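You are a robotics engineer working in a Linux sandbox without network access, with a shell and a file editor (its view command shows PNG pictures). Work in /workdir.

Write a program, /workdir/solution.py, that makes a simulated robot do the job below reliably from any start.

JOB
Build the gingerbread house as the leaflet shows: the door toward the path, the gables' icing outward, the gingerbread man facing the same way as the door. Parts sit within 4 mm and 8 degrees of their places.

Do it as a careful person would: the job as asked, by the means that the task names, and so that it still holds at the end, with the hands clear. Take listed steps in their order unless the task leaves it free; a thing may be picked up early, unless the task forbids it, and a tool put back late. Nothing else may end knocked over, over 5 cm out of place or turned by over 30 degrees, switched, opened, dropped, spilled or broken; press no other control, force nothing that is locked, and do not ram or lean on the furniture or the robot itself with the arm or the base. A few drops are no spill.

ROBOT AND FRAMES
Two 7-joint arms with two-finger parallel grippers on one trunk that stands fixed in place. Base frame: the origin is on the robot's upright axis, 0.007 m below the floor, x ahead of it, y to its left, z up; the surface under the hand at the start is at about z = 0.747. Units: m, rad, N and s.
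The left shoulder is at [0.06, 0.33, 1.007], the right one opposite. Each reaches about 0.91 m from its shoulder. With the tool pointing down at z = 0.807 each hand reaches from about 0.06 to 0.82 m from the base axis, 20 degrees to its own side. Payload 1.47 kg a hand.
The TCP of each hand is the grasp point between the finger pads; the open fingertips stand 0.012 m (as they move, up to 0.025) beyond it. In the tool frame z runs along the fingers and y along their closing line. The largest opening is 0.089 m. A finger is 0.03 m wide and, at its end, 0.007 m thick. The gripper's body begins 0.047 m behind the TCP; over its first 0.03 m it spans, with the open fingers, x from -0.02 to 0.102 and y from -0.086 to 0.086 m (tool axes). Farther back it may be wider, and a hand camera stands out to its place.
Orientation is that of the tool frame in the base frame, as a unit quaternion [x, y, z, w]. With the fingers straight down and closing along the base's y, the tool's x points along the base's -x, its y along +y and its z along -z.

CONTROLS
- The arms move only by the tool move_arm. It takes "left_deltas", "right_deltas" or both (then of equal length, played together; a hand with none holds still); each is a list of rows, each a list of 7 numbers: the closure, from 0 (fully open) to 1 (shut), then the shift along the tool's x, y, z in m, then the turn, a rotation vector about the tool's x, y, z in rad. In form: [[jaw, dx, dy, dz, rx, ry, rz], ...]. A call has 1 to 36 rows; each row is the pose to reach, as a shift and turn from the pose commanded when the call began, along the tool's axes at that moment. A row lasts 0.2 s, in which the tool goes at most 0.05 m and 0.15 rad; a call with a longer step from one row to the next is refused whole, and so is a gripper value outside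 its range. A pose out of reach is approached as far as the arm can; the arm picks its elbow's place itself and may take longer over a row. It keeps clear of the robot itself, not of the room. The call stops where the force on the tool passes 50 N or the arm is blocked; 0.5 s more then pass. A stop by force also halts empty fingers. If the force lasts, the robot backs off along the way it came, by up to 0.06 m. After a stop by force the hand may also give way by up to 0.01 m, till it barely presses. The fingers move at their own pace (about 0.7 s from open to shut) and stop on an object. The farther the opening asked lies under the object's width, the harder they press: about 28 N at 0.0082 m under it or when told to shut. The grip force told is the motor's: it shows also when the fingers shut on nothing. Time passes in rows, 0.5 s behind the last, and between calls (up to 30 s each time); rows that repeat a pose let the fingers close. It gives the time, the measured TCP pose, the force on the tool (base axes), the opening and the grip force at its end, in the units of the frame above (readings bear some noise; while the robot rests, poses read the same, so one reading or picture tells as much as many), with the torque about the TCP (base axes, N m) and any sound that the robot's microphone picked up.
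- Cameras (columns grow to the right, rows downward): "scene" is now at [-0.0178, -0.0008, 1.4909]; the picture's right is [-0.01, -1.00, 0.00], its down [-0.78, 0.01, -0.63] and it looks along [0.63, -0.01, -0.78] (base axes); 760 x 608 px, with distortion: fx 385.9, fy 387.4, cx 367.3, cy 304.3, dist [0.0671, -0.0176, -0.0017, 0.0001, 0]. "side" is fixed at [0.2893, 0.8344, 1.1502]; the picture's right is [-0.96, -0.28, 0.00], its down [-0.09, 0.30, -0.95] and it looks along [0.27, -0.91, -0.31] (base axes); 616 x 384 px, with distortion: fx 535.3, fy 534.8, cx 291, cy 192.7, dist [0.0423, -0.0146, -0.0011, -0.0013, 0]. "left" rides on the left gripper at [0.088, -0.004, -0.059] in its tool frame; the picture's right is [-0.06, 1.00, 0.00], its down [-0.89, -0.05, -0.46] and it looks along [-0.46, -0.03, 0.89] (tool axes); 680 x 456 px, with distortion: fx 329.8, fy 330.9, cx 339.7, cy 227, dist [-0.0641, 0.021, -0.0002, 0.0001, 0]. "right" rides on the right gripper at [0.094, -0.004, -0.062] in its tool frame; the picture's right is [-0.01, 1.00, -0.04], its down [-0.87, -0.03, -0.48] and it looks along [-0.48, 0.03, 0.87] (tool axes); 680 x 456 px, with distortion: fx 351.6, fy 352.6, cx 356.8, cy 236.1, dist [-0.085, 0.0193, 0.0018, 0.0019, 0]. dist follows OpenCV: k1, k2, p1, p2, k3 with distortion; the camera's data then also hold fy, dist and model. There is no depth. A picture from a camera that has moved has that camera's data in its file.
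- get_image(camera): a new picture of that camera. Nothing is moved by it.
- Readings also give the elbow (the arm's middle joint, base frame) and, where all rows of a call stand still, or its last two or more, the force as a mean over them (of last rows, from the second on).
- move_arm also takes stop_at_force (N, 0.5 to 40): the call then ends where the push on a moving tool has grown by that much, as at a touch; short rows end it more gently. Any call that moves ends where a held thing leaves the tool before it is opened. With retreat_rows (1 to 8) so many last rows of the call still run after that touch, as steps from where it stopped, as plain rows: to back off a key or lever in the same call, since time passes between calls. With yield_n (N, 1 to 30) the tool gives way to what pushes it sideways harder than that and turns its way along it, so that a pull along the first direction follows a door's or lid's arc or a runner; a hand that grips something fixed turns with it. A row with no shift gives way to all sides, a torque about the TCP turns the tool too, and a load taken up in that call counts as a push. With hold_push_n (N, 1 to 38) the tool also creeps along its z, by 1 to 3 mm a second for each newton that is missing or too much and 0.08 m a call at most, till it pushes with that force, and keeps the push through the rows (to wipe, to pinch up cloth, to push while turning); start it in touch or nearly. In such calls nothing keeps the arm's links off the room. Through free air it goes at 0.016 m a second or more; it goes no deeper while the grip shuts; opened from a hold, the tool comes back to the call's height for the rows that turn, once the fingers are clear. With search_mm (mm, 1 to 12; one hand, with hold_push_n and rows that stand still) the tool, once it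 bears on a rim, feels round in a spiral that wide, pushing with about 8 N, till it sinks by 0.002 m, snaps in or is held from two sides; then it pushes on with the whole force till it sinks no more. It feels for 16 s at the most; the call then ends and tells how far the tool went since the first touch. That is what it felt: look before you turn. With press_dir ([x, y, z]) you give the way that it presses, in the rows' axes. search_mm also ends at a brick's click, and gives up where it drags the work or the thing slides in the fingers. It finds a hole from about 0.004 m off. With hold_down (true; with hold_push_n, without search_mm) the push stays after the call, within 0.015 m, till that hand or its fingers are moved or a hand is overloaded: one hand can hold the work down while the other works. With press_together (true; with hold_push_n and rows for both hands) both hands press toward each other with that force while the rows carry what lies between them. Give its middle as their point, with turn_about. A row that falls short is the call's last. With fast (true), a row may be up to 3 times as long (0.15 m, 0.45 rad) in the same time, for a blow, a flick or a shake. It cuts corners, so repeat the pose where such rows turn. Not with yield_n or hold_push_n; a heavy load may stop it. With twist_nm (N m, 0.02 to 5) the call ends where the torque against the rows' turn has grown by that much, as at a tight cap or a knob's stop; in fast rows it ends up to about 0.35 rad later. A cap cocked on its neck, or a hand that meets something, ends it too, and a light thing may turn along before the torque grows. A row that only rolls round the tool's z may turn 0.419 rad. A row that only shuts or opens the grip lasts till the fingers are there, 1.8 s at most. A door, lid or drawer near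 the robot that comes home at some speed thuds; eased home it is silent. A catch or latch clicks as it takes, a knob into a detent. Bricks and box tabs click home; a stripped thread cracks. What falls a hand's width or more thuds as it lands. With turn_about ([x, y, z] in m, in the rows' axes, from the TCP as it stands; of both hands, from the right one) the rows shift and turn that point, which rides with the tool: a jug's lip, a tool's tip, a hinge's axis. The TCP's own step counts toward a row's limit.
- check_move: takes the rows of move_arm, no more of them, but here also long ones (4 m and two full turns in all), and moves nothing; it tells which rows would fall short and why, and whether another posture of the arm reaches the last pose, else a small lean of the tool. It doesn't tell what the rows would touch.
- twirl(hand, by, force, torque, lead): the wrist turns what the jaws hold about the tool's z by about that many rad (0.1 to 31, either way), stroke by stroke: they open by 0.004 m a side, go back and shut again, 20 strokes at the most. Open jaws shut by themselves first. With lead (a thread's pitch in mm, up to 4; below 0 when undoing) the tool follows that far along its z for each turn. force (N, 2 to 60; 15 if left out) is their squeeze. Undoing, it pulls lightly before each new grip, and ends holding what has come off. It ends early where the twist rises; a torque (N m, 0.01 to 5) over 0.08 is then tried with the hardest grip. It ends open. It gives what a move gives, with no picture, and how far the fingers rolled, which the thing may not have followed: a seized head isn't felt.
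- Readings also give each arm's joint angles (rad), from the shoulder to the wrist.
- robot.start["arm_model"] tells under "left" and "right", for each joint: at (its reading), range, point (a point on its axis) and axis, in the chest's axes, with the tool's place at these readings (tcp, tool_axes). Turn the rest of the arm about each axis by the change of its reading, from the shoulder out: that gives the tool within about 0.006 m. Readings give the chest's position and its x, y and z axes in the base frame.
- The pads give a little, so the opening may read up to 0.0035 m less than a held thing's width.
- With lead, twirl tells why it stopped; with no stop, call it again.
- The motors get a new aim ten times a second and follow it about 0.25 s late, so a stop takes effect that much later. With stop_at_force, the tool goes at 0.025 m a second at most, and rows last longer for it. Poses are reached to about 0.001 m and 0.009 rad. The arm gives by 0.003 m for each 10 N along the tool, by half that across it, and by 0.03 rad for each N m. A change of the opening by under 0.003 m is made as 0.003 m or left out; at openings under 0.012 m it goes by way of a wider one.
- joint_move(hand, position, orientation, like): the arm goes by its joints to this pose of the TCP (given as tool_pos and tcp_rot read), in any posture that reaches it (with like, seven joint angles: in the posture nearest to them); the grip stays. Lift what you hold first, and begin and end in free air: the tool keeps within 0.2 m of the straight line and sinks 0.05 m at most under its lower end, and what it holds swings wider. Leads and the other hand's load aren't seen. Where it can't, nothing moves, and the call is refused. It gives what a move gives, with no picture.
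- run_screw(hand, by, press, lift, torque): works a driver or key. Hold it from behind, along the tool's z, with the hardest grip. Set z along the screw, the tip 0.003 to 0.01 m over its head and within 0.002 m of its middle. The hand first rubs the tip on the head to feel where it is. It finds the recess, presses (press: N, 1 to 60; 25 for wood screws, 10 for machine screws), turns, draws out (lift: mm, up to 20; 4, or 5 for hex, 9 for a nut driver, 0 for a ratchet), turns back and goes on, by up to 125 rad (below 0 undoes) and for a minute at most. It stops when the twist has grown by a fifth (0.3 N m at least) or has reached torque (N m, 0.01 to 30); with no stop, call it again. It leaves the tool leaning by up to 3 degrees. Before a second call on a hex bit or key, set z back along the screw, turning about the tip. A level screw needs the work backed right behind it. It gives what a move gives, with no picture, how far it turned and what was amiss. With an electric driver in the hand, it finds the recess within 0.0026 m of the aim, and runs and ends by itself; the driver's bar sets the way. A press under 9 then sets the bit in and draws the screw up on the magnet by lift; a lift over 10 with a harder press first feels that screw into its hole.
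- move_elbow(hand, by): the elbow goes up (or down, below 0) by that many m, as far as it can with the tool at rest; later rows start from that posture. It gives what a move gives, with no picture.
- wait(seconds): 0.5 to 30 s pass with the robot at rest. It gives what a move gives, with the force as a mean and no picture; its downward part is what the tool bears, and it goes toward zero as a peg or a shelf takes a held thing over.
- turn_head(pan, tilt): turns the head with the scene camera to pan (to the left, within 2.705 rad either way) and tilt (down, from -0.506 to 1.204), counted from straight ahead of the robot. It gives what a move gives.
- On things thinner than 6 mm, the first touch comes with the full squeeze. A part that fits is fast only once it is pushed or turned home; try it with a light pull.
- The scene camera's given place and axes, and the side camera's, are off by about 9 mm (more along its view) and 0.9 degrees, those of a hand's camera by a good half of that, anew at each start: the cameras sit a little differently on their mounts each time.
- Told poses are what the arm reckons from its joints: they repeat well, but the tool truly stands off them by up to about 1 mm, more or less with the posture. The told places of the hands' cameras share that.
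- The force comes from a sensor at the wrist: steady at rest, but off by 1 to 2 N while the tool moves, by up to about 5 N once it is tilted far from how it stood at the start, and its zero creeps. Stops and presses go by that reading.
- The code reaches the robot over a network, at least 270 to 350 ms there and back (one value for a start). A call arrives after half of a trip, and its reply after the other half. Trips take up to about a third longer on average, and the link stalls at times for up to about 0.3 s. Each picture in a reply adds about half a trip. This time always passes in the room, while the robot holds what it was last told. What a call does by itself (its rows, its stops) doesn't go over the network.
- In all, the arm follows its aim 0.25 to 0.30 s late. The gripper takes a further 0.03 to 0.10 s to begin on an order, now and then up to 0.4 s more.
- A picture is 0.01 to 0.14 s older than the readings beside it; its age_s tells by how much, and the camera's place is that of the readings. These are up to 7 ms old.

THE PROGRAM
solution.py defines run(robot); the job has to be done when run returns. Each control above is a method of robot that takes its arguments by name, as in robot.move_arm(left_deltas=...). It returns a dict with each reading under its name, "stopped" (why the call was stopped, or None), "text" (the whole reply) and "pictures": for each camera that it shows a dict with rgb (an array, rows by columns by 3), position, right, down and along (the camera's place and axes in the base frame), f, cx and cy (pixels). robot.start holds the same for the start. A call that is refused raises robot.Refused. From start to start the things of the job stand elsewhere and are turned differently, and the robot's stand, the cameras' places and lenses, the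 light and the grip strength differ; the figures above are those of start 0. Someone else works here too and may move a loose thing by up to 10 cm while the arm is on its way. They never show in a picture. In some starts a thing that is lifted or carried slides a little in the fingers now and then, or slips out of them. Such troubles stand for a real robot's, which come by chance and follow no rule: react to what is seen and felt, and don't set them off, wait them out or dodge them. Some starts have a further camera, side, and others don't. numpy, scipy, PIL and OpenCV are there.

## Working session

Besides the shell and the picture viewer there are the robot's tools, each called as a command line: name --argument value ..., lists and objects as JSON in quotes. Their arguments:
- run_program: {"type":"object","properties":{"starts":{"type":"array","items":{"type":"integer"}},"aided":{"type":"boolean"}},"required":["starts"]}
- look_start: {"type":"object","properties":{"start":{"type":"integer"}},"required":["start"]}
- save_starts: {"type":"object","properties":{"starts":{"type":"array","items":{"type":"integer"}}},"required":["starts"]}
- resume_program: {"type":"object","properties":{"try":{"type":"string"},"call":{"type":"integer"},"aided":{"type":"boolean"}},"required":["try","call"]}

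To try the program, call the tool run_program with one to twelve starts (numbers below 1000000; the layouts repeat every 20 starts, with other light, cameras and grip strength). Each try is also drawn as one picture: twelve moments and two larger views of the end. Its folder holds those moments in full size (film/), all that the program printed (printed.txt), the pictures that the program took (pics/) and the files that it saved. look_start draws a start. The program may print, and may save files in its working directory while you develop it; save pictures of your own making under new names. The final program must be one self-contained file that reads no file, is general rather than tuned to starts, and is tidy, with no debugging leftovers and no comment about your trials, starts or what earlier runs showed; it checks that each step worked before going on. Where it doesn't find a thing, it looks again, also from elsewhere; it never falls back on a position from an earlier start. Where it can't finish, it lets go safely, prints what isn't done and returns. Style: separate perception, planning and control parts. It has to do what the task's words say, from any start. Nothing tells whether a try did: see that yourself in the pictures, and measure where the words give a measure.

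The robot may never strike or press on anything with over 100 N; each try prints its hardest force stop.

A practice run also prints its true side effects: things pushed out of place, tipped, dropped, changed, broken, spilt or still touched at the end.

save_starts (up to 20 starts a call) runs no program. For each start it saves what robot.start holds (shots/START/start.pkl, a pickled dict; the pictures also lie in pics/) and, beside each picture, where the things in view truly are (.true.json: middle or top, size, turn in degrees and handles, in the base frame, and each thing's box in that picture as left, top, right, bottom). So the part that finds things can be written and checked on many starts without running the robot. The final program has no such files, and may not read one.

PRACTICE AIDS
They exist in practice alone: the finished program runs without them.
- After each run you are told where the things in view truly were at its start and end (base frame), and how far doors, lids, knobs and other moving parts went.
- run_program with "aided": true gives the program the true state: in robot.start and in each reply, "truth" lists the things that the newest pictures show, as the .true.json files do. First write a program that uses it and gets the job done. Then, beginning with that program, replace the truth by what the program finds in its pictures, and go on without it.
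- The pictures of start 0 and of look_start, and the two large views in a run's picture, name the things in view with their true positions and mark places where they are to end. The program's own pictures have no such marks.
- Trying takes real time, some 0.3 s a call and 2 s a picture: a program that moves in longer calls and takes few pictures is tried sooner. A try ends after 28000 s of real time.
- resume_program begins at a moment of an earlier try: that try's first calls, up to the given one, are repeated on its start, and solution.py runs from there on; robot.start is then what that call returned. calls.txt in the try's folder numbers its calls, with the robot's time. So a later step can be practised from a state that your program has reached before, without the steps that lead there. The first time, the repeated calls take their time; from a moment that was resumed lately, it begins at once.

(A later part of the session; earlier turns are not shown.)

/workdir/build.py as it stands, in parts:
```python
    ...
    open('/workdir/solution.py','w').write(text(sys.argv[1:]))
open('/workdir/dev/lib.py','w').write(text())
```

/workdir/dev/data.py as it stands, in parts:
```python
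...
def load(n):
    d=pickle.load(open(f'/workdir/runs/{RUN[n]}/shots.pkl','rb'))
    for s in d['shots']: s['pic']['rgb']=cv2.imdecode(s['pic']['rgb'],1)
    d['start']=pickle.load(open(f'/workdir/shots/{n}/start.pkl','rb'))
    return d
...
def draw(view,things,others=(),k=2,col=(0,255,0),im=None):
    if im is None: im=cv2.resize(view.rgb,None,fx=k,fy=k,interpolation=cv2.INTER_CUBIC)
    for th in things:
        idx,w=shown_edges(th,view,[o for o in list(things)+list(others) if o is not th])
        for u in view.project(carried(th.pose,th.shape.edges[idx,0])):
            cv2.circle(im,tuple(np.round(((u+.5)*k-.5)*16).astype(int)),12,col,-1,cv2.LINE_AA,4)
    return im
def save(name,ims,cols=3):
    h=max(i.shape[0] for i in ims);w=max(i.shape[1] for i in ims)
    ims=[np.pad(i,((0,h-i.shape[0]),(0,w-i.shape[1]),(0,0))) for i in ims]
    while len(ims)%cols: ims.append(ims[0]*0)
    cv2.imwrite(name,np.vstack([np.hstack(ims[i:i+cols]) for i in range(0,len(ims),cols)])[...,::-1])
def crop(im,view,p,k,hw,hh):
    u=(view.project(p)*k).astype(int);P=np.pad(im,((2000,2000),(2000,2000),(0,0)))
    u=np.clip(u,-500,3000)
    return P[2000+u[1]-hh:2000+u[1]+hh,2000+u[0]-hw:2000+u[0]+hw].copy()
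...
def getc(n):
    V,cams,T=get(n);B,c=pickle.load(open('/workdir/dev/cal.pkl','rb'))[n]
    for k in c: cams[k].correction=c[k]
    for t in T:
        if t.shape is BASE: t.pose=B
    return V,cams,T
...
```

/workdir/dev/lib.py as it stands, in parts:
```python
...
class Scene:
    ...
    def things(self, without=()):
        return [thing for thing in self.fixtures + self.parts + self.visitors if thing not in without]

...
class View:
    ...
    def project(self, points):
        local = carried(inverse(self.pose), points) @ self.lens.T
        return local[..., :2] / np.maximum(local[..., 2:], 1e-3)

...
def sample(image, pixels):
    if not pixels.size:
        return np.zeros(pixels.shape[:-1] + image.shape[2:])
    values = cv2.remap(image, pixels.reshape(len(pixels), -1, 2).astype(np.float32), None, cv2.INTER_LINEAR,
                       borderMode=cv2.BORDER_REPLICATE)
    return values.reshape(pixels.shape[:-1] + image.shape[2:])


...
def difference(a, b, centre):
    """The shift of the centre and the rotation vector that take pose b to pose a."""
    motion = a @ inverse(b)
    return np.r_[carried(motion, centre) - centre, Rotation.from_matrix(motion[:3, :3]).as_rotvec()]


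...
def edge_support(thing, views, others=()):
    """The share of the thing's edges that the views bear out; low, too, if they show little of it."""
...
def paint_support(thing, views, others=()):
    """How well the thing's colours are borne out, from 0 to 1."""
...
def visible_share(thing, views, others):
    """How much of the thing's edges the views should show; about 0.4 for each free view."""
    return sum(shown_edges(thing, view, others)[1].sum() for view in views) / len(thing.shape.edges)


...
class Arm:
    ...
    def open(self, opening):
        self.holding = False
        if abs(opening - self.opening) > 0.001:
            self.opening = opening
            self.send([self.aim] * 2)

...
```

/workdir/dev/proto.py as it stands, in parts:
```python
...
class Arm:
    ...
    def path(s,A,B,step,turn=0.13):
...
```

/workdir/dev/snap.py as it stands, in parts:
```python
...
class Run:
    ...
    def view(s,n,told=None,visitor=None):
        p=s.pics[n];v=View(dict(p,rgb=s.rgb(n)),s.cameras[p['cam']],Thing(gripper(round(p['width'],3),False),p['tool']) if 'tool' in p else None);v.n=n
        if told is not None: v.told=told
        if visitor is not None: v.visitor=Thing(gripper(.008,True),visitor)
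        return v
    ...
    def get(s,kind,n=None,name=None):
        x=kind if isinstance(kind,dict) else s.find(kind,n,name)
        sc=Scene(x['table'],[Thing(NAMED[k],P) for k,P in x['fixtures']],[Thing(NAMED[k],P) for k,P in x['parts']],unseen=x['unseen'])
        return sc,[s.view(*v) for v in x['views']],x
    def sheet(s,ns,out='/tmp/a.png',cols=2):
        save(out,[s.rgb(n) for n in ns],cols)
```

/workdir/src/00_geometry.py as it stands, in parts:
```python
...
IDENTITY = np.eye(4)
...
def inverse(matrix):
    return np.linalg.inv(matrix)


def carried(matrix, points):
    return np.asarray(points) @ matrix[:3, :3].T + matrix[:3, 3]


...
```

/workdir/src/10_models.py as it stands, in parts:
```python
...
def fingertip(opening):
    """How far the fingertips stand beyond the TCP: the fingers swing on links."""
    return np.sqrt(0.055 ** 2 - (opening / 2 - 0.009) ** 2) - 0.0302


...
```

```bash
cd /workdir; ls -d runs/026*; for s in 3 9 1 6; do echo "== $s"; grep -e '=====' -e TROUBLE -e ' scan ' -e END -e final -e '!!' -e TOUCHED -e 'REGRIP' runs/026_start$s/log.txt | cut -c1-140 | sed 's/===== /#/' | tr '\n' '|' ; echo; done
```

```text
runs/026_start1
runs/026_start3
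runs/026_start6
runs/026_start9
== 3
66 120 scan [ 475.5 -262.9 755.6] 8 lost []|93 163 scan [412.9 238. 755.6] 8 lost []|93 163 #0 door gable|126 248 #1 window gable|157 312 #2 side wall|168 346 !! stopped in row 26 (left hand): the held thing left the tool; the commanded pose is now the measured one []|168 346 TROUBLE the part slipped out of the fingers|196 390 scan [398. -2.2 746.6] 8 lost []|196 390 #2 side wall|235 506 #3 side wall|236 506 plan left side wall w68 pen1.2 cost 10.8 tilt 60>30 from [397.3 16.7 774. ] REGRIP [334.1 -48.5 790.6] 6s q[ 0.6 0.6 0.3 1.3 -0.5 1.|260 560 #3 side wall|300 648 #4 roof panel|355 764 scan [502. 36.3 746.6] 8 lost []|355 764 #3 side wall|359 780 plan left roof panel w19 pen0.8 cost 7.4 tilt 49>41 from [502.2 36.2 851.6] REGRIP [636.7 23.3 808.3] 15s q[-0.6 -0.6 -0. 2.3 -0. 1.|385 841 #3 side wall|390 849 TROUBLE it is not where it was|416 886 scan [501.7 51.5 746.6] 8 lost []|416 886 #4 roof panel|469 988 scan [501.8 35.8 746.6] 8 lost []|469 988 #3 side wall|472 999 plan right roof panel w19 pen0.6 cost 1.7 tilt 5>30 from [502.2 35.7 851.3] REGRIP [ 445. -210. 755.] 11s q[-0.6 -0.6 -0. 2.3 -0. 1.|495 1051 #3 side wall|514 1093 TROUBLE the base is not where it was|557 1170 scan [610. 165. 746.6] 8 lost []|557 1170 #1 window gable|591 1229 #3 side wall|626 1298 #4 roof panel|680 1402 scan [501.2 41.3 746.6] 8 lost []|680 1402 #5 roof panel|708 1468 #6 chimney|737 1539 #7 gingerbread man|815 1678 scan [466. -98.1 746.6] 8 lost []|815 1678 #2 side wall|818 1693 plan left chimney w26 pen0.0 cost 0.5 tilt 0>0 from [507.8 4.9 881.5] REGRIP [625. 30. 746.6] 13s q[-0.5 -0.6 -0.1 2.3 -0. 1.5 -1.8|841 1739 #2 side wall|844 1748 plan right roof panel w19 pen0.0 cost 1.0 tilt 35>0 from [516.4 -31.7 850.5] REGRIP [ 520. -225. 755.] 10s q[-0.2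 -0.7 -0.3 2.3 -0.|868 1795 #2 side wall|928 1897 scan [516.9 -40.9 746.6] 8 lost []|928 1897 #5 roof panel|959 1970 #6 chimney|984 2024 #8 tree|1047 2140 scan [431.1 83.5 746.6] 8 lost []|1047 2140 #3 side wall|1048 2140 plan left chimney w26 pen0.0 cost 0.5 tilt 0>0 from [507.6 5.1 882.3] REGRIP [625. 30. 746.6] 10s q[ 0.1 0.1 0.7 2. -0.2 1.2 -1.6]|1071 2194 #3 side wall|1074 2204 plan right roof panel w19 pen0.6 cost 1.7 tilt 5>30 from [502.5 42.6 851.4] REGRIP [ 445. -210. 755.] 11s q[-0.6 -0.6 -0. 2.3 -0. |1122 2298 scan [ 445.4 -209.8 746.6] 8 lost []|1122 2298 #2 side wall|1123 2298 plan right roof panel w19 pen0.8 cost 7.5 tilt 49>41 from [514.2 -33.8 851.5] REGRIP [ 565. -181.5 816.6] 7s q[-0.5 -0.7 0.7 2.6 0|1134 2340 TROUBLE the right arm was held up|1135 2341 !! None [] OOR|1135 2341 TROUBLE the right arm was held up|1138 2346 !! None [] OOR|1138 2346 TROUBLE the right arm was held up|1142 2346 TROUBLE the right arm found no way|1143 2348 !! None [] OOR|1143 2348 TROUBLE the right arm was held up|1143 2348 final [('door', [-0.4, -0.2, -0.6]), ('wind', [-0.1, 0.3, -0.2]), ('side', [2.1, 1.5, -0.1]), ('ging', [-1.8, 1.1, -0.9]), ('tree'|1147 2348 TROUBLE the right arm found no way|1148 2351 !! None [] OOR|1148 2351 TROUBLE the right arm was held up|1148 2351 END real 2648 waiting 2354 pics 302|
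== 9
65 119 scan [ 488.8 -287.1 739.5] 8 lost []|93 169 scan [419.5 224.7 739.5] 8 lost []|93 169 #0 door gable|126 261 #1 window gable|156 320 #2 side wall|239 474 scan [543.3 -60.5 730.4] 8 lost []|239 474 #1 window gable|273 542 #3 side wall|313 624 #4 roof panel|340 688 #5 roof panel|365 744 #6 chimney|372 755 TROUBLE it is not where it was|398 793 scan [ 384.1 -346.4 730.4] 8 lost ['chimney']|398 793 #6 chimney|422 849 #7 gingerbread man|464 940 #8 tree|525 1046 scan [493. 82.5 730.4] 8 lost []|525 1046 #3 side wall|526 1046 plan left chimney w26 pen0.0 cost 0.7 tilt 1>0 from [546.9 -13.5 866.1] REGRIP [610. 165. 730.4] 13s q[ 0.3 0.4 0.4 1.7 -0.2 1.3 -2|549 1106 #3 side wall|550 1106 plan left roof panel w19 pen0.0 cost 1.0 tilt 35>0 from [550.1 24. 835.6] REGRIP [355. 45. 730.4] 7s q[ 0.2 0.3 -0.1 2.1 0.6 0.7 0.|574 1161 #3 side wall|638 1275 scan [550.7 32.2 730.4] 8 lost []|638 1275 #4 roof panel|688 1375 scan [550.1 23.6 730.4] 8 lost []|688 1375 #3 side wall|689 1375 plan left roof panel w19 pen0.0 cost 1.1 tilt 36>0 from [550. 23.7 835.5] REGRIP [340. 0. 730.4] 12s q[ 0.9 0.5 -0.3 1.6 0.1 1.2 -2|711 1433 #3 side wall|717 1445 TROUBLE it is not where it was|743 1483 scan [550.8 31.3 730.4] 8 lost []|743 1483 #4 roof panel|792 1580 scan [549.7 23.4 730.4] 8 lost []|792 1580 #3 side wall|793 1580 plan left roof panel w19 pen0.0 cost 1.1 tilt 36>0 from [549.7 23.7 835.4] REGRIP [340. 0. 730.4] 13s q[ 0.8 0.4 -0.1 1.6 0.1 1.2 -|815 1638 #3 side wall|815 1638 TROUBLE the side wall cannot be gripped where it is|815 1638 final [('door', [0.4, 0.2, -0.4]), ('wind', [0.7, 0.2, -0.0]), ('side', [-0.2, 1.5, 0.2]), ('roof', [0.6, 0.3, -0.5]), ('ging', [-0|818 1650 END real 1908 waiting 1670 pics 228|
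== 1
65 113 scan [ 434.9 -202.8 757.3] 8 lost []|93 162 scan [400.4 296.1 757.3] 8 lost []|93 162 #0 door gable|124 244 #1 window gable|158 310 #2 side wall|199 398 #3 side wall|260 506 scan [496.7 115.4 748.2] 8 lost []|260 506 #4 roof panel|311 613 scan [497.3 107.2 748.2] 8 lost []|311 613 #3 side wall|312 613 plan left roof panel w19 pen0.0 cost 1.1 tilt 35>0 from [497.1 106.6 853.5] REGRIP [295. 105. 748.2] 9s q[-0.1 0.4 0.9 1.7 -0.5 1.4 |336 675 #3 side wall|342 688 TROUBLE it is not where it was|368 725 scan [496.5 113.6 748.2] 8 lost []|368 725 #3 side wall|428 837 scan [497. 111.7 748.2] 8 lost []|428 837 #4 roof panel|478 939 scan [497.7 102.8 748.2] 8 lost []|478 939 #5 roof panel|504 999 #6 chimney|511 1010 TROUBLE it is not where it was|537 1049 scan [ 395.9 -293.2 748.2] 8 lost []|537 1049 #6 chimney|561 1107 #7 gingerbread man|599 1197 #8 tree|636 1268 #9 peppermint stick|691 1382 #10 peppermint stick|750 1495 scan [488. 63.9 748.2] 8 lost []|750 1495 final [('door', [0.4, -0.3, 0.0]), ('wind', [0.3, -0.0, 0.1]), ('side', [-1.0, 0.9, -0.1]), ('side', [1.5, 1.1, -0.9]), ('roof', [0|752 1507 END real 1716 waiting 1508 pics 214|
== 6
65 118 scan [ 411.7 -371.5 759.3] 8 lost []|92 164 scan [443.4 146.6 759.2] 8 lost []|92 164 #0 door gable|123 251 #1 window gable|159 325 #2 side wall|167 347 TROUBLE it is not where it was|196 396 scan [434.6 145.6 750.2] 8 lost []|196 396 #2 side wall|202 412 TROUBLE it is not where it was|230 457 scan [380.1 145.5 750.2] 8 lost []|230 457 #2 side wall|299 594 scan [ 516.1 -149.2 750.2] 8 lost []|299 594 #3 side wall|313 631 carry TOUCHED [432.7 100.3 848.3]|322 651 carry TOUCHED [436.2 100. 848.9]|331 671 !! stopped in row 3 (left hand): the held thing left the tool; the commanded pose is now the measured one []|331 671 TROUBLE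 the part slipped out of the fingers|360 715 scan [444.5 90.6 750.2] 8 lost ['gingerbread man', 'tree']|360 715 #3 side wall|361 715 plan left side wall w68 pen1.7 cost 11.1 tilt 75>15 from [429.8 110.1 772.1] REGRIP [374. 30. 794.2] 21s q[ 0.3 -0. 0.4 2.1 -0.1 1.1|385 789 #3 side wall|400 816 TROUBLE the right arm found no way|443 896 scan [340. 30. 750.2] 8 lost []|443 896 #3 side wall|449 910 TROUBLE it is not where it was|477 957 scan [340.1 29.6 750.2] 8 lost []|477 957 #3 side wall|484 972 TROUBLE it is not where it was|512 1020 scan [340.3 29.6 750.2] 8 lost []|512 1020 #3 side wall|518 1033 TROUBLE it is not where it was|546 1081 scan [340.2 29.7 750.2] 8 lost []|546 1081 #3 side wall|553 1096 TROUBLE it is not where it was|581 1143 scan [340.3 29.4 750.2] 8 lost []|581 1143 #3 side wall|587 1157 TROUBLE it is not where it was|615 1205 scan [340.1 29.7 750.2] 8 lost []|615 1205 #3 side wall|678 1317 scan [533.3 -58.5 750.2] 8 lost []|678 1317 #4 roof panel|727 1420 scan [531.3 -65. 750.2] 8 lost []|727 1420 #5 roof panel|777 1520 scan [ 517.8 -140.8 750.2] 8 lost []|777 1520 #2 side wall|781 1541 plan right roof panel w19 pen0.0 cost 1.0 tilt 35>0 from [ 518.2 -140.5 853.5] REGRIP [325. -90. 750.2] 18s q[-0.6 -0.6 -0. 2.3 -0.|804 1595 #2 side wall|804 1595 TROUBLE the side wall cannot be gripped where it is|804 1595 final [('door', [-0.6, -0.2, -0.8]), ('wind', [0.2, 1.3, -0.9]), ('side', [1.2, 1.4, -1.5]), ('roof', [-0.7, 0.9, -0.5])]|806 1606 END real 1686 waiting 1462 pics 214|
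```

```bash
cd /workdir; for s in 3 9 1 6; do echo "== $s"; grep -e 'refit side wall' runs/026_start$s/log.txt | sed 's/refit side wall //' | awk '{$2="";print}' | cut -c1-110 | head -24; done
```

```text
== 3
161  1 1.10 [ 0.3 -0.2 -0. ][-0.3 0.1 0.1] T-me [-0.4 0.3 -0.1] tilt 0/0.4
163  1 0.92 [-0.3 0. 0. ][-0.5 0.1 0.1] T-me [-0. 0.2 -0.1] tilt 0/0.9
203  1 0.89 [ 0. -0.1 0. ][-0.1 -0.1 0.1] T-me [ 0.4 -0.3 0.2] tilt 0/0.1
205  1 1.02 [0.3 0. 0. ][-0.1 -0.1 -0.1] T-me [ 0.1 -0.4 0.2] tilt 0/0.1
235  2 1.12 [ 0.1 -0.7 -0.8][ 0.3 -0.1 0.5] T-me [-0.8 -0.4 0.5] tilt 0/0.3
240  1 1.26 [-0.5 -0. 0.5][ 0. 0.1 -0. ] T-me [ 1.2 -0. -0.5] tilt 90/89.9
242  1 1.19 [ 0.4 0. -0. ][-0. -0. -0.1] T-me [ 0.8 -0. -0.4] tilt 90/89.9
260  2 1.27 [ 0.5 -0.3 -0.6][ 0.1 0. -0.3] T-me [ 0.1 0.1 -0.4] tilt 90/90.0
265  1 0.96 [-0. 0.6 -0.3][-0.2 -0. 0.2] T-me [ 0.1 -0.5 -0.1] tilt 90/90.0
267  1 1.08 [-0. -0.1 -0.3][0.2 0. 0.2] T-me [ 0.1 -0.4 0.2] tilt 90/90.0
300  2 1.02 [-0.4 0.7 -0.3][-0.3 0. 0.4] T-me [-1.4 0.2 -0.2] tilt 0/0.3
300  2 1.04 [-0.7 0.6 0.4][-0.1 0.1 0.1] T-me [-0.5 -0.6 -0.1] tilt 0/0.1
327  2 1.15 [ 0. 0.3 -5.7][-0.2 0.3 -0.3] T-me [-0.6 0. 6.2] tilt 0/0.2
355  8 1.15 [-0.3 0.2 0.1][-0.1 0. -0.1] T-me [-0.5 -0.4 0.2] tilt 0/0.2
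355  8 0.79 [-2.1 -6.5 1.9][-2.3 0.3 -0.6] T-me [ 1.9 6.3 -1.8] tilt 0/2.6
390  1 0.34 [-0.1 0.5 0. ][0.4 0. 0.5] T-me [ 2. 5.8 -1.8] tilt 0/2.2
416  8 1.00 [-0.3 -0. 0.2][-0.1 0. 0.1] T-me [-0.2 -0.3 0.1] tilt 0/0.1
416  8 1.16 [ 1.3 6.6 -1.5][ 2.6 -0.4 0.4] T-me [ 0.6 -0.3 -0.2] tilt 0/0.1
441  2 1.00 [ 0.3 -4. 0.1][-7.1 0.3 0.1] T-me [-0.6 3.7 0.7] tilt 0/7.0
469  8 1.14 [-0. -0. 0.1][-0. 0. -0.] T-me [-0.3 -0.4 0.1] tilt 0/0.1
469  8 0.75 [-0.6 -4.1 0.5][-6.2 0.3 -0.2] T-me [ 0.9 3.7 -0.2] tilt 0/6.2
503  1 0.84 [0.2 0.6 0.1][-0.1 -0. 0.2] T-me [ 0.7 3. -0.3] tilt 0/6.3
505  1 1.20 [0.1 0.3 0. ][ 0.5 -0. 0.1] T-me [ 0.6 2.8 -0.4] tilt 0/5.8
557  8 1.01 [ 0.5 1. -0.2][0.2 0.1 0.3] T-me [-0.3 0. -0.4] tilt 0/0.3
== 9
160  1 0.78 [ 0.3 0.2 -0. ][-0. 0. 0.] T-me [ 0.4 -0.2 1.3] tilt 0/0.4
162  1 0.84 [-0.2 0. -0. ][ 0.1 -0. -0.1] T-me [ 0.6 -0.2 1.3] tilt 0/0.4
212  2 0.91 [-0.4 -0.3 -0.6][ 0.1 0.1 -0.1] T-me [-0.7 -0.5 1.5] tilt 0/0.1
239  8 1.00 [-0.5 -0.2 0.6][-0.1 0. 0. ] T-me [ 0.7 -0.7 0.7] tilt 0/0.1
273  2 0.91 [-0.2 -0.4 -0.7][ 0. -0.1 0. ] T-me [ 1.1 -0.6 1.4] tilt 0/0.1
280  1 0.95 [0.3 0.3 0. ][-0.1 0. -0. ] T-me [ 0.2 -1. 1.3] tilt 0/0.5
282  1 0.81 [-0. -0.1 -0. ][0.1 0. 0.1] T-me [ 0.2 -0.9 1.3] tilt 0/0.6
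313  2 0.98 [-0.9 1.6 -0.8][ 0.3 -0. 0.1] T-me [-0.5 -1.3 1.2] tilt 0/0.3
313  2 0.90 [-0.4 0. -0.2][-0.1 -0. 0.4] T-me [0.9 0. 0.6] tilt 0/0.1
340  2 1.07 [ 0. 0. -0.3][-0.1 0. 0. ] T-me [ 0.6 -0.7 0.9] tilt 0/0.1
499  2 0.76 [ 1.4 -0.4 0. ][-0.1 -0.4 2.1] T-me [-2.4 -0.1 1.5] tilt 0/0.4
525  8 0.84 [-0.8 1.2 6.1][ 1.3 1.1 -0.2] T-me [-0.6 -2.7 -4.6] tilt 0/1.9
580  1 0.80 [ 0. -0.3 0. ][ 0.1 -0. -0.3] T-me [-0.7 -2.4 -4.6] tilt 0/2.0
582  1 0.81 [-0. 0. -0.][-0. 0. 0.1] T-me [-0.6 -2.4 -4.6] tilt 0/2.0
613  2 1.11 [ 0.8 -1. -0.7][ 0.2 0. -0.1] T-me [0.2 0.8 1.1] tilt 0/0.2
613  2 0.97 [ 2.5 -0.9 -1. ][-3.1 -0.7 0.2] T-me [-2.1 0.8 1.5] tilt 0/3.1
638  8 0.77 [-0.5 0. 0.1][ 0. -0.2 0.3] T-me [ 0.5 -0.1 0.8] tilt 0/0.1
638  8 0.98 [0.5 0.3 0.6][-0.2 0. 0.2] T-me [-0. 0.6 0.9] tilt 0/0.1
688  8 0.79 [ 0.1 -1.3 -6. ][ 0.7 0.3 -0.4] T-me [-0. 1.8 7. ] tilt 0/0.8
717  1 0.39 [ 0. -0.1 0. ][0. 0. 0.5] T-me [0. 1.9 7. ] tilt 0/0.9
743  8 0.74 [-0.1 0.2 0.2][ 0. -0. 0.1] T-me [ 0.4 -0.2 0.7] tilt 0/0.2
743  8 0.98 [-0.1 1.2 6.4][-1. -0.3 0.4] T-me [0.1 0.6 0.7] tilt 0/0.3
792  8 0.91 [-0.4 -1.5 -6. ][ 0.8 0.2 -0.5] T-me [0.6 2.1 6.8] tilt 0/0.6
== 1
162  1 0.96 [ 0.2 -0.1 0. ][0. 0.1 0.2] T-me [ 0.5 -0.5 0.8] tilt 0/0.8
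164  1 0.99 [-0.1 0.2 -0. ][-0.1 0.1 -0.2] T-me [ 0.6 -0.6 0.8] tilt 0/0.8
199  2 0.83 [-0.5 -0.7 -0.7][0.2 0.1 0. ] T-me [-0.3 -0.9 1.2] tilt 0/0.2
203  1 0.87 [ 0.1 0.1 -0. ][-0. -0. 0.1] T-me [ 0.6 -0.3 1. ] tilt 0/0.6
205  1 0.92 [ 0. -0.2 0. ][0. 0. 0.1] T-me [ 0.6 -0.1 1. ] tilt 0/0.7
235  2 1.03 [ 1.6 -0. -0.1][ 1. 0.5 -0.4] T-me [-0.6 0.7 0.5] tilt 0/1.1
235  2 0.97 [-0.6 -4.5 1.5][-7.2 0. 0.2] T-me [0.4 3.6 0.1] tilt 0/7.0
260  8 0.86 [-0.8 0.3 0.2][-0.1 -0.3 0.4] T-me [ 0.6 -1.1 0.7] tilt 0/0.2
260  8 0.98 [-0.2 0.2 -0.1][-0.1 -0.4 0.4] T-me [-0.4 0.4 0.5] tilt 0/0.9
286  2 0.88 [-0.5 -6.1 2.2][-9. 0.9 -0. ] T-me [ 1.4 5.9 -0.4] tilt 0/8.9
311  8 1.00 [-0. -0. -0.][-0.1 0. -0.2] T-me [ 0.7 -1. 1. ] tilt 0/0.2
311  8 0.72 [-0.2 -2.2 0.6][-8.9 0.3 0.5] T-me [-0.1 2.5 0.5] tilt 0/8.0
342  1 0.27 [ 0.2 -0. -0. ][ 0. -0. 0.3] T-me [-0.3 2.5 0.5] tilt 0/8.0
368  8 0.82 [-0.1 0.1 -0.1][-0. 0. 0.1] T-me [ 0.9 -1.1 0.9] tilt 0/0.1
368  8 0.88 [-0.2 -2.3 -0.5][ 0.7 -0.1 -0.3] T-me [0. 4.8 1. ] tilt 0/7.3
372  1 0.81 [-0.1 0. 0. ][-0. 0. -0.1] T-me [0.1 4.7 1. ] tilt 0/7.3
374  1 0.72 [-0. 0.1 0. ][-0. -0. -0.] T-me [0.1 4.6 1. ] tilt 0/7.4
403  2 0.95 [-0.7 1. -0.1][-0.3 0. -0.1] T-me [ 1. -0.4 0.2] tilt 0/0.3
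403  2 0.98 [ 0.3 -1.5 0.7][-0.7 1.1 1.1] T-me [ 0.8 0.5 -0.1] tilt 0/1.2
428  8 0.85 [ 0.1 -0.5 -0. ][0.1 0. 0.2] T-me [ 0.4 -0.7 0.9] tilt 0/0.1
428  8 0.98 [-0.3 0.1 -0.1][0.1 0. 0.2] T-me [ 0.8 -0.8 0.6] tilt 0/0.2
453  2 1.05 [ 1.1 -3.8 0.1][ 6.6 0.8 -0.1] T-me [-0.6 3.6 0.5] tilt 0/6.7
478  8 0.97 [ 0.3 -0.2 0.4][ 0. 0. -0.] T-me [ 0.1 -0.4 0.5] tilt 0/0.1
478  8 0.72 [-0.2 0.4 -0.7][-0.1 0. 0.1] T-me [ 1. -1.1 1.3] tilt 0/0.2
== 6
167  1 0.38 [0. 0.1 0. ][-0. 0. -0.] T-me [ 1.4 -0.6 -1. ] tilt 0/0.3
196  8 1.17 [-0.1 -0.1 0. ][-0.3 0. -0.2] T-me [ 0.5 -0.9 -1.1] tilt 0/0.1
196  8 1.15 [0.1 0.1 0.1][-0.1 0.1 -0.2] T-me [ 1.3 -0.6 -1.1] tilt 0/0.4
202  1 0.43 [-0. -0.5 -0. ][ 0.1 -0. 0.1] T-me [ 0.5 -0.4 -1.1] tilt 0/0.1
230  8 1.11 [ 0.1 -0.1 0.1][-0.1 -0. 0. ] T-me [ 0.4 -0.7 -1.2] tilt 0/0.2
230  8 1.13 [-0.1 -0.1 -0. ][-0. 0. -0.1] T-me [ 1.5 -0.5 -1.1] tilt 0/0.4
237  1 0.38 [ 0. -0.8 -0. ][ 0.2 -0. -0.1] T-me [ 1.5 0.3 -1. ] tilt 0/0.1
239  1 0.70 [ 0. -0.8 -0. ][ 0.2 -0. 0.4] T-me [ 1.5 1.1 -1. ] tilt 0/0.1
275  2 1.15 [ 0.3 0.7 -1.7][-0.2 0.1 0.4] T-me [ 0.7 1.4 -0.4] tilt 0/0.2
299  8 1.06 [0.3 0.5 0.6][-0.2 0. 0.3] T-me [ 0.9 0.9 -0.5] tilt 0/0.5
306  1 0.83 [-0.3 -0.2 0. ][ 0. -0. 1.] T-me [ 0.7 -0.5 -1.2] tilt 0/0.2
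308  1 0.81 [-0.1 -0.1 0. ][0.2 0. 0.2] T-me [ 0.8 -0.4 -1.2] tilt 0/0.1
366  1 1.02 [ 0.1 -0. 0.2][ 0.1 0.1 -0.5] T-me [ 1.4 -0. -0.1] tilt 90/89.9
368  1 1.04 [ 0.2 -0. -0.2][ 0.1 0.2 -0. ] T-me [ 1.2 -0. 0.1] tilt 90/90.0
385  2 0.80 [0.4 0.2 0.2][0.9 0.1 0.2] T-me [ 1.8 -0.2 -1.2] tilt 90/90.1
391  1 0.69 [-0. 0.4 -0.1][-0.1 -0. -0.1] T-me [ 1.8 -0.6 -1.1] tilt 90/90.1
393  1 0.68 [-0. -0. -0.1][ 0.2 -0. 0. ] T-me [ 1.8 -0.5 -1. ] tilt 90/90.0
443  8 0.79 [ 0.1 -0.4 -0.4][ 0.1 -0.1 -0.1] T-me [ 0.9 0.4 -1.8] tilt 0/0.1
449  1 0.11 [ 0.2 0.3 -0. ][-0.1 -0.1 -0.3] T-me [ 0.7 0.1 -1.8] tilt 0/0.1
477  8 0.86 [ 0.1 0. -0.1][ 0.1 -0. 0.4] T-me [ 0.7 0.4 -1.7] tilt 0/0.2
484  1 0.07 [ 0. -0. -0.][ 0. -0. 0.] T-me [ 0.7 0.4 -1.7] tilt 0/0.2
512  8 0.80 [-0. 0.1 -0. ][0.2 0. 0.1] T-me [ 0.8 0.3 -1.7] tilt 0/0.4
518  1 0.08 [ 0. -0.1 -0. ][ 0. -0. 0.1] T-me [ 0.8 0.4 -1.7] tilt 0/0.4
546  8 0.85 [ 0.1 -0.3 -0.2][-0.2 -0.1 0.1] T-me [ 0.7 0.6 -1.5] tilt 0/0.3
```

```bash
cd /workdir/dev; cat > /tmp/t.py <<'E'
import sys; sys.path.insert(0,'/workdir/dev')
from snap import *
ims=[]
def show(run,n,k=0,vs=None,z=2):
    R=Run(run);xs=[x for x in R.snaps if x['kind']=='refit' and x['n']==n and x['name']=='side wall']
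    sc,V,x=R.get(xs[k]);th=next(p for p in sc.parts if np.allclose(p.pose,x['pose']));o=sc.things(without=[th])
    V=sorted(V,key=lambda v:-visible_share(th,[v],o))
    print(run,n,[(round(visible_share(th,[v],o),2),round(edge_support(th,[v],o),2),round(paint_support(th,[v],o),2)) for v in V])
    for v in V[:vs]: ims.append(crop(draw(v,[th],o,k=z),v,th.middle,z,240,190))
show('026_start3',355,1,2,3);show('026_start9',688,0,2,3);show('026_start1',311,1,2,3);show('026_start6',167,0,1,1);show('026_start6',449,0,1,1);show('026_start6',202,0,1,1)
save('/tmp/a.png',ims,3)
E
python3 /tmp/t.py | sed 's/np.float64//g'
```

```text
026_start3 355 [((0.21), (0.29), (0.75)), ((0.1), (0.28), (0.87)), ((0.02), (0.22), (0.82)), ((0.01), (0.11), (0.5)), ((0.0), (0.0), (0.5)), ((0.0), (0.0), (0.5)), ((0.0), (0.0), (0.5)), ((0.0), (0.0), (0.5))]
026_start9 688 [((0.1), (0.36), (0.78)), ((0.02), (0.11), (0.7)), ((0.01), (0.03), (0.5)), ((0.0), (0.0), (0.5)), ((0.0), (0.0), (0.5)), ((0.0), (0.0), (0.5)), ((0.0), (0.0), (0.5)), ((0.0), (0.0), (0.5))]
026_start1 311 [((0.34), (0.32), (0.78)), ((0.11), (0.36), (0.79)), ((0.03), (0.27), (0.5)), ((0.02), (0.09), (0.66)), ((0.01), (0.06), (0.5)), ((0.0), (0.0), (0.5)), ((0.0), (0.0), (0.5)), ((0.0), (0.0), (0.5))]
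026_start6 167 [((0.19), (0.2), (0.85))]
026_start6 449 [((0.21), (0.04), (0.6))]
026_start6 202 [((0.19), (0.08), (0.86))]
```

View /tmp/a.png

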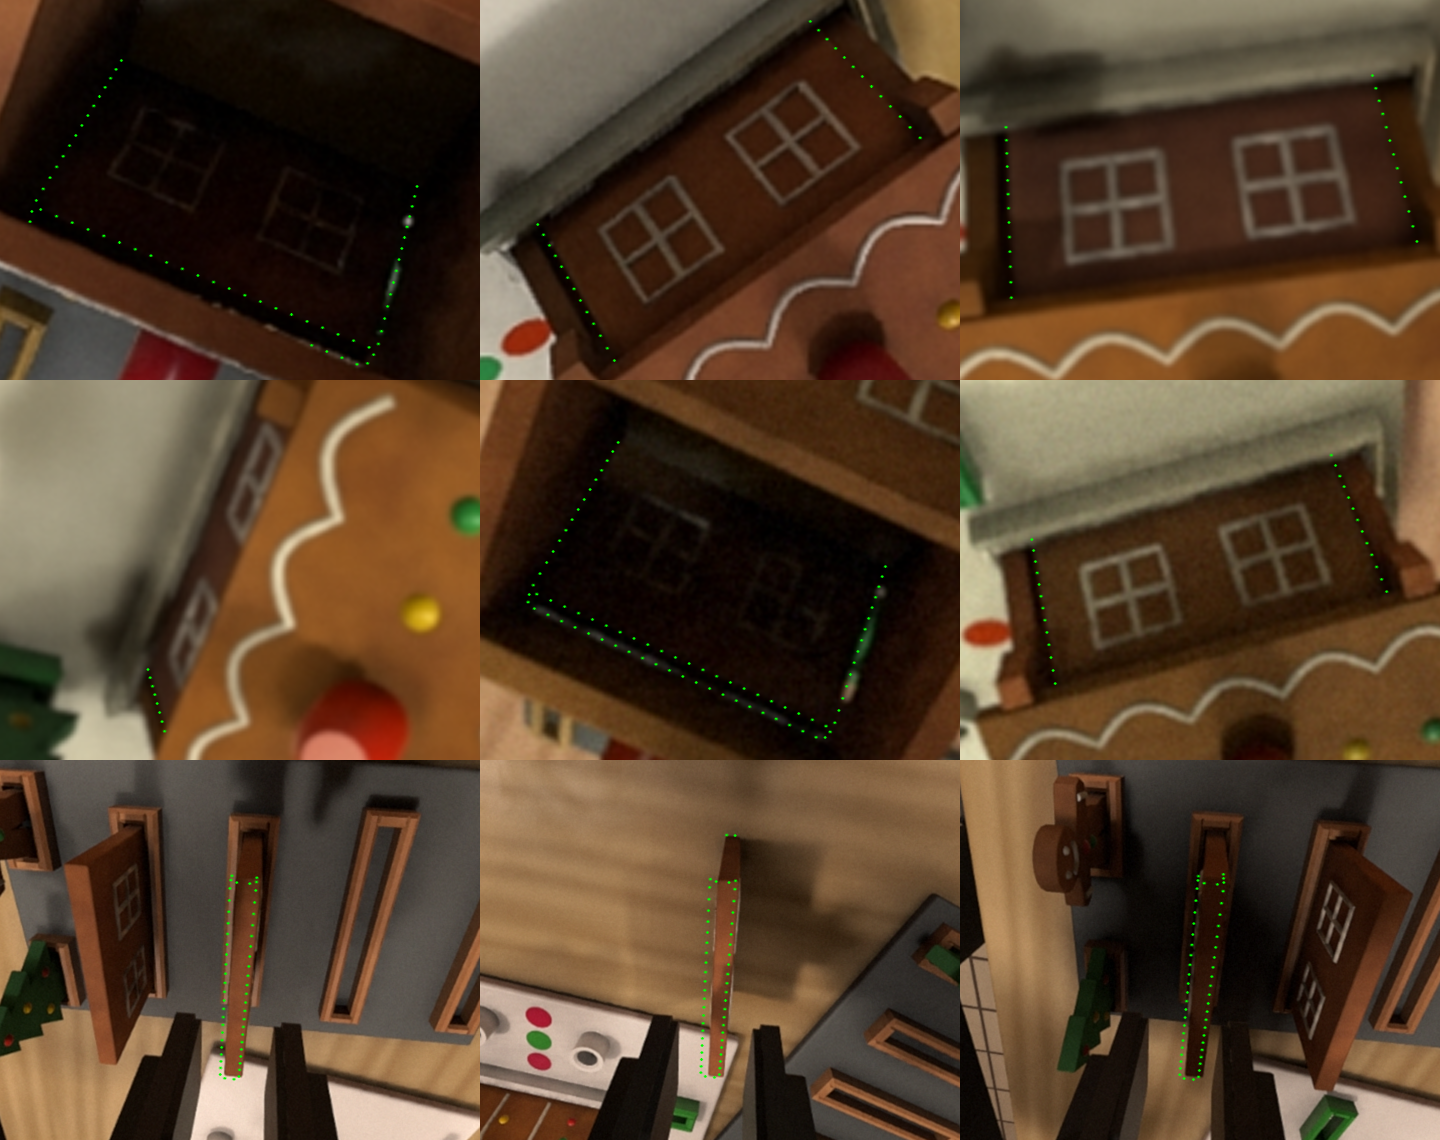

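```bash
cd /workdir/dev; cat > /tmp/t.py <<'E'
import sys; sys.path.insert(0,'/workdir/dev')
from snap import *
ims=[]
for run in ('026_start6','026_start9'):
    R=Run(run)
    for cam in ('left',):
        ns=[n for n in sorted(R.pics) if R.pics[n]['cam']==cam and R.pics[n].get('width',0)>.088][:14]
        V=[R.view(n) for n in ns];v=V[0]
        print(run,cam,ns,difference(v.camera.correction,IDENTITY,np.zeros(3))*[1e3,1e3,1e3,57.3,57.3,57.3])
        m=np.mean([u.rgb for u in V],0);m=(255*(m/255)**.55).astype(np.uint8)
        k=5;im=cv2.resize(m,None,fx=k,fy=k,interpolation=cv2.INTER_CUBIC);tip=fingertip(.0889)
        for s in(-1,1):
            for y in (.04445,.04445+.007):
                P=np.array([(.015,s*y,tip-.037),(.015,s*y,tip),(-.015,s*y,tip),(-.015,s*y,tip-.037)])
                u=v.project(carried(v.hand.pose,P));cv2.polylines(im,[np.round(((u+.5)*k-.5)*16).astype(np.int32)],False,(0,255,0),1,cv2.LINE_AA,4)
        for s in(-1,1): ims.append(crop(im,v,carried(v.hand.pose,(0.003,s*.047,tip-.012)),k,330,280))
save('/tmp/a.png',ims,2)
E
python3 /tmp/t.py
```

```text
026_start6 left [28, 31, 34, 37, 70, 73, 76, 79, 83, 86, 89, 92] [ 2.47 -3.16  0.29 -0.29 -0.07 -0.5 ]
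026_start9 left [29, 32, 35, 38, 71, 74, 77, 80, 84, 87, 90, 93] [-2.56 -0.26 -1.92 -0.03 -0.15  0.51]
```

View /tmp/a.png

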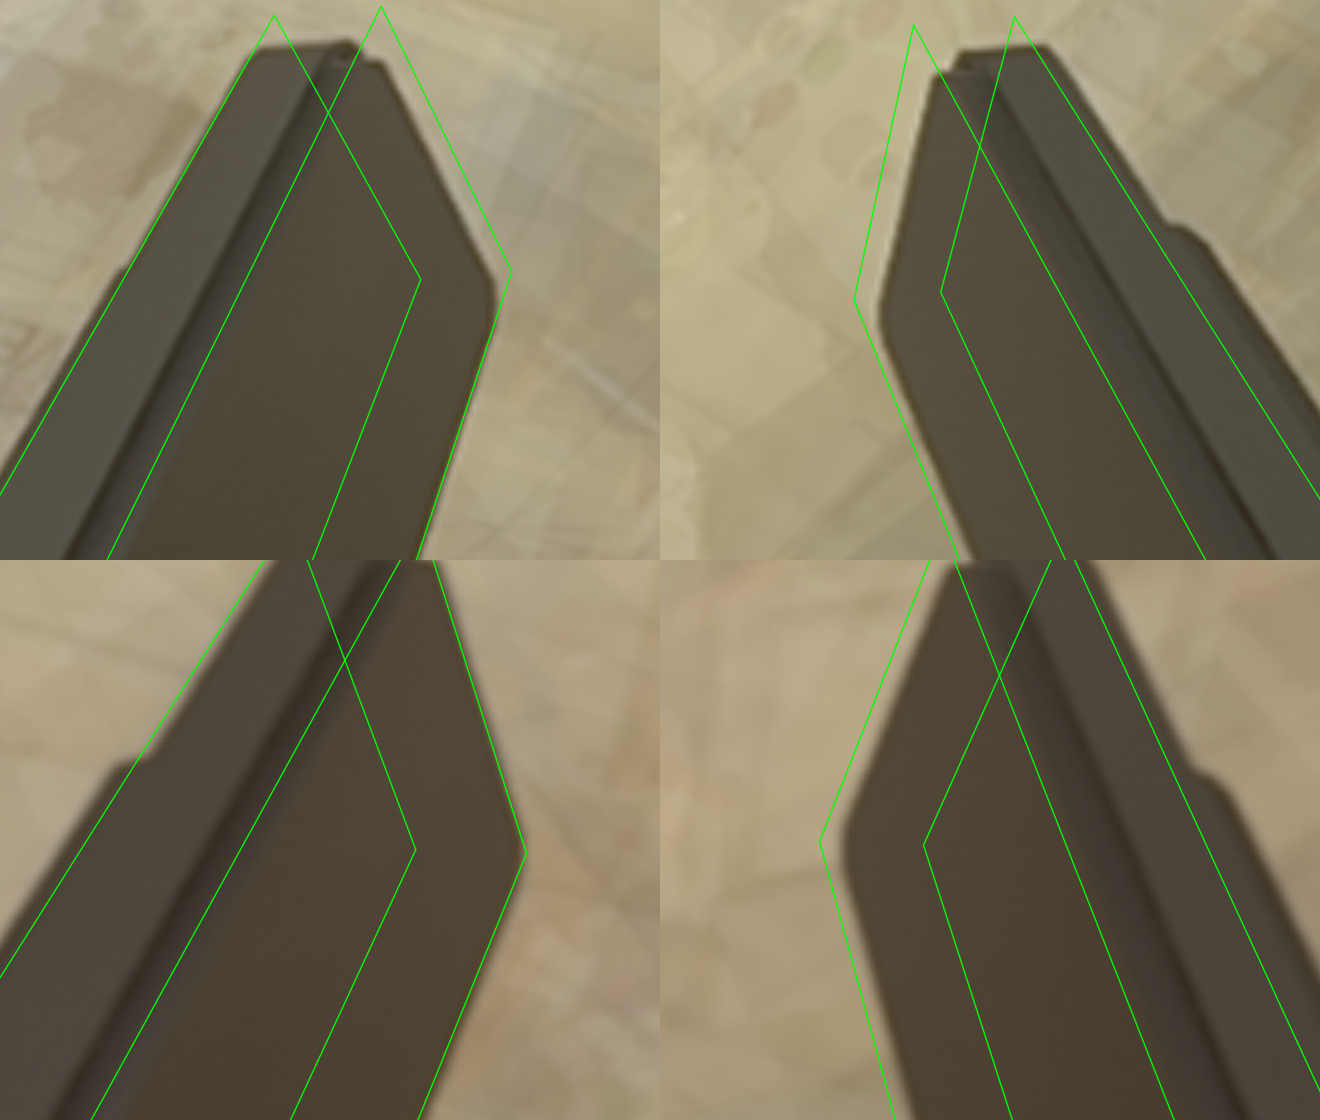

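```bash
cd /workdir/dev; cat > t_fing.py <<'E'
from data import *
out=[]
for n in range(20):
    V,cams,T=getc(n)
    if n==0: print({k:[(v.cam) for v in l][:3]+[len(l)] for k,l in V.items()})
    for cam in('left','right'):
        vs=[v for l in V.values() for v in l if v.cam==cam];v=vs[0]
        m=np.mean([u.rgb for u in vs],0).astype(np.float32).mean(2)
        out.append(dict(n=n,cam=cam,m=m.astype(np.float16),K=v.lens,C=inverse(v.hand.pose)@v.pose,told=inverse(v.hand.pose)@v.told))
pickle.dump(out,open('/tmp/fing.pkl','wb'))
E
python3 t_fing.py; cat > t_fing2.py <<'E'
from data import *
D=pickle.load(open('/tmp/fing.pkl','rb'));g=.04445;tip=fingertip(.0889);print(tip)
L={'padtip':((.011,g,tip-.001),(-.011,g,tip-.001),(0,0,1)),'far':((-.015,g,tip-.005),(-.015,g,tip-.03),(-1,0,0)),
   'outA':((.016,g+.007,tip-.003),(.016,g+.007,tip-.009),(0,1,0)),'top':((.016,g+.0025,tip),(.016,g+.006,tip),(0,0,1))}
R=[]
for d in D:
    row=[]
    for name,(a,b,nrm) in L.items():
        for s in(-1,1):
            f=np.array([1,s,1]);P=np.linspace(a,b,12)*f;ts=np.arange(-60,61)*1e-4*(2 if name=='far' else 1)
            Q=carried(inverse(d['C']),P[:,None]+ts[:,None]*nrm*f)@d['K'].T
            prof=sample(d['m'].astype(np.float32),Q[...,:2]/Q[...,2:]).mean(0)
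            gr=np.convolve(np.gradient(prof),np.hanning(9),'same');gr[:5]=gr[-5:]=0
            row.append(ts[gr.argmax()]*1e3)
    R.append(row);print(d['n'],d['cam'][0],np.round(row,1),(d['C'][:3,3]*1e3).round())
R=np.array(R);print(list(L));print(np.median(R,0),R.std(0))
E
python3 t_fing2.py
```

```text
{'head': ['scene', 1], 'base': ['right', 'right', 'right', 12], 'right': ['right', 'right', 'right', 6], 'left': ['left', 'left', 'left', 8]}
0.01185112959243782
0 l [ 0.3  0.4 -1.4 -0.6  0.3  0.1 -1.1 -1.6] [ 91.   2. -72.]
0 r [ 1.2  0.2  4.  -1.  -0.2  0.1 -0.9 -1.3] [ 99.  -1. -57.]
1 l [-0.1  0.  -1.6 -0.4  0.1 -0.2 -1.5 -2. ] [ 93.  -0. -62.]
1 r [ 0.1  0.  -0.8 -1.2  0.1  0.2 -1.8 -1.5] [ 94.  -1. -74.]
2 l [ 2.1 -0.3  9.4 -1.2 -1.1  0.3 -1.5 -1.8] [ 90. -11. -56.]
2 r [ 1.7 -0.6  1.  -2.6 -0.6  0.8 -1.3 -1.3] [ 90.   0. -60.]
3 l [ 0.3  0.2 -0.2 -0.4 -0.1  0.  -1.8 -1.9] [ 81.  -6. -54.]
3 r [ 1.1  0.3  0.2 -1.8 -0.3  0.4 -1.3 -0.8] [ 91.   2. -64.]
4 l [-0.3 -0.5 -0.2 -1.  -0.1  0.3 -2.5 -2.1] [ 89.  -5. -65.]
4 r [-0.6 -0.6 -0.8 -1.2  0.2  0.4 -2.4 -2. ] [ 81.   0. -59.]
5 l [ 0.5 -0.1  0.4 -0.6 -0.5 -0.1 -2.3 -2.2] [ 86.  -4. -62.]
5 r [ 0.1 -0.9  0.6 -1.4 -0.6  0.1 -2.8 -2.4] [ 88.  -5. -63.]
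6 l [-1.1  0.  -1.8  0.4  0.6 -0.3 -2.2 -2.5] [ 87.   4. -57.]
6 r [ 1.1 -2.7  1.8 -4.2 -1.1  1.7 -2.3 -2.1] [ 81.   3. -53.]
7 l [ 0.   0.2 -0.2  0.2 -0.3 -0.6 -2.2 -2.1] [ 91.  -6. -51.]
7 r [-0.2  0.1 -0.8 -1.2  0.1  0.2 -2.  -1.5] [ 93.  -3. -66.]
8 l [ 0.4  0.1 -1.  -1.   0.2  0.3 -1.  -1.3] [ 85.   5. -47.]
8 r [ 0.2  0.7 -1.4 -0.4  0.6  0.  -1.  -1.4] [ 81.   3. -59.]
9 l [ 3.3 -1.8  2.8 -5.2 -1.5  1.8 -0.7 -0.6] [ 93.   1. -61.]
9 r [-0.1  0.4 -1.  -0.8  0.3  0.1 -1.7 -1.4] [ 90.   0. -64.]
10 l [-0.5  0.9 -1.4  0.8  0.1 -0.8 -2.  -2.1] [ 93.  -3. -60.]
10 r [-0.6 -0.3 -0.6  0.2 -0.2 -0.5 -2.5 -2.6] [ 93.   3. -50.]
11 l [-1.3 -0.8 -1.4  0.   0.1 -0.3 -2.7 -3.1] [ 92.  -1. -69.]
11 r [ 1.5 -0.7  2.4 -1.2 -1.8 -0.2 -3.1 -2.7] [ 80.   1. -59.]
12 l [ 0.3  0.7 -0.6 -0.6  0.   0.  -1.7 -1.4] [ 79.  -3. -61.]
12 r [ 0.3 -0.9  0.8 -1.6 -0.5  0.3 -2.8 -2.2] [ 90.  -1. -69.]
13 l [ 0.8  0.6 -0.2 -1.6 -0.1  0.4 -1.2 -0.7] [ 94.  -7. -62.]
13 r [ 0.1  0.4 -0.8 -1.   0.   0.1 -1.8 -1.3] [ 80. -10. -56.]
14 l [-1.8 -0.7 -1.4 -0.6  0.2 -0.3 -3.2 -2.7] [ 89.   4. -59.]
14 r [-0.8 -0.8 -0.6 -1.2  0.1  0.2 -2.8 -2.2] [ 91.   1. -65.]
15 l [-2.5 -1.  -1.2  0.6  0.3 -0.4 -3.9 -3.8] [ 89.  11. -62.]
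15 r [ 0.7 -2.8  2.  -3.2 -1.1  1.1 -3.1 -3. ] [ 87.  -2. -64.]
16 l [ 0.5 -0.5  0.2 -2.  -0.5  0.5 -2.1 -1.5] [ 84.   7. -60.]
16 r [ 1.5 -1.5  2.2 -3.4 -1.1  0.9 -2.3 -1.5] [ 94.   1. -62.]
17 l [3.1 2.1 0.2 3.  0.1 1.3 1.1 1.5] [ 81.  -6. -49.]
17 r [ 2.1  0.7  1.2 -1.  -0.9  0.  -0.8 -0.8] [ 97.   4. -56.]
18 l [-0.6  0.4 -1.4  2.2 -0.1 -0.8 -2.1 -2.5] [ 92.   2. -58.]
18 r [ 0.6  0.5  8.2 -5.   0.4  0.3 -0.8 -0.7] [ 92.   4. -50.]
19 l [-0.2  0.8 -0.6  1.6 -0.2 -0.9 -2.4 -2.7] [ 86.   8. -59.]
19 r [ 1.1 -0.9  2.2 -1.6 -1.3  0.1 -2.9 -2.5] [ 88.   1. -63.]
['padtip', 'far', 'outA', 'top']
[ 0.3   0.   -0.2  -1.   -0.1   0.1  -2.05 -1.95] [1.16 0.93 2.36 1.63 0.58 0.59 0.9  0.89]
```

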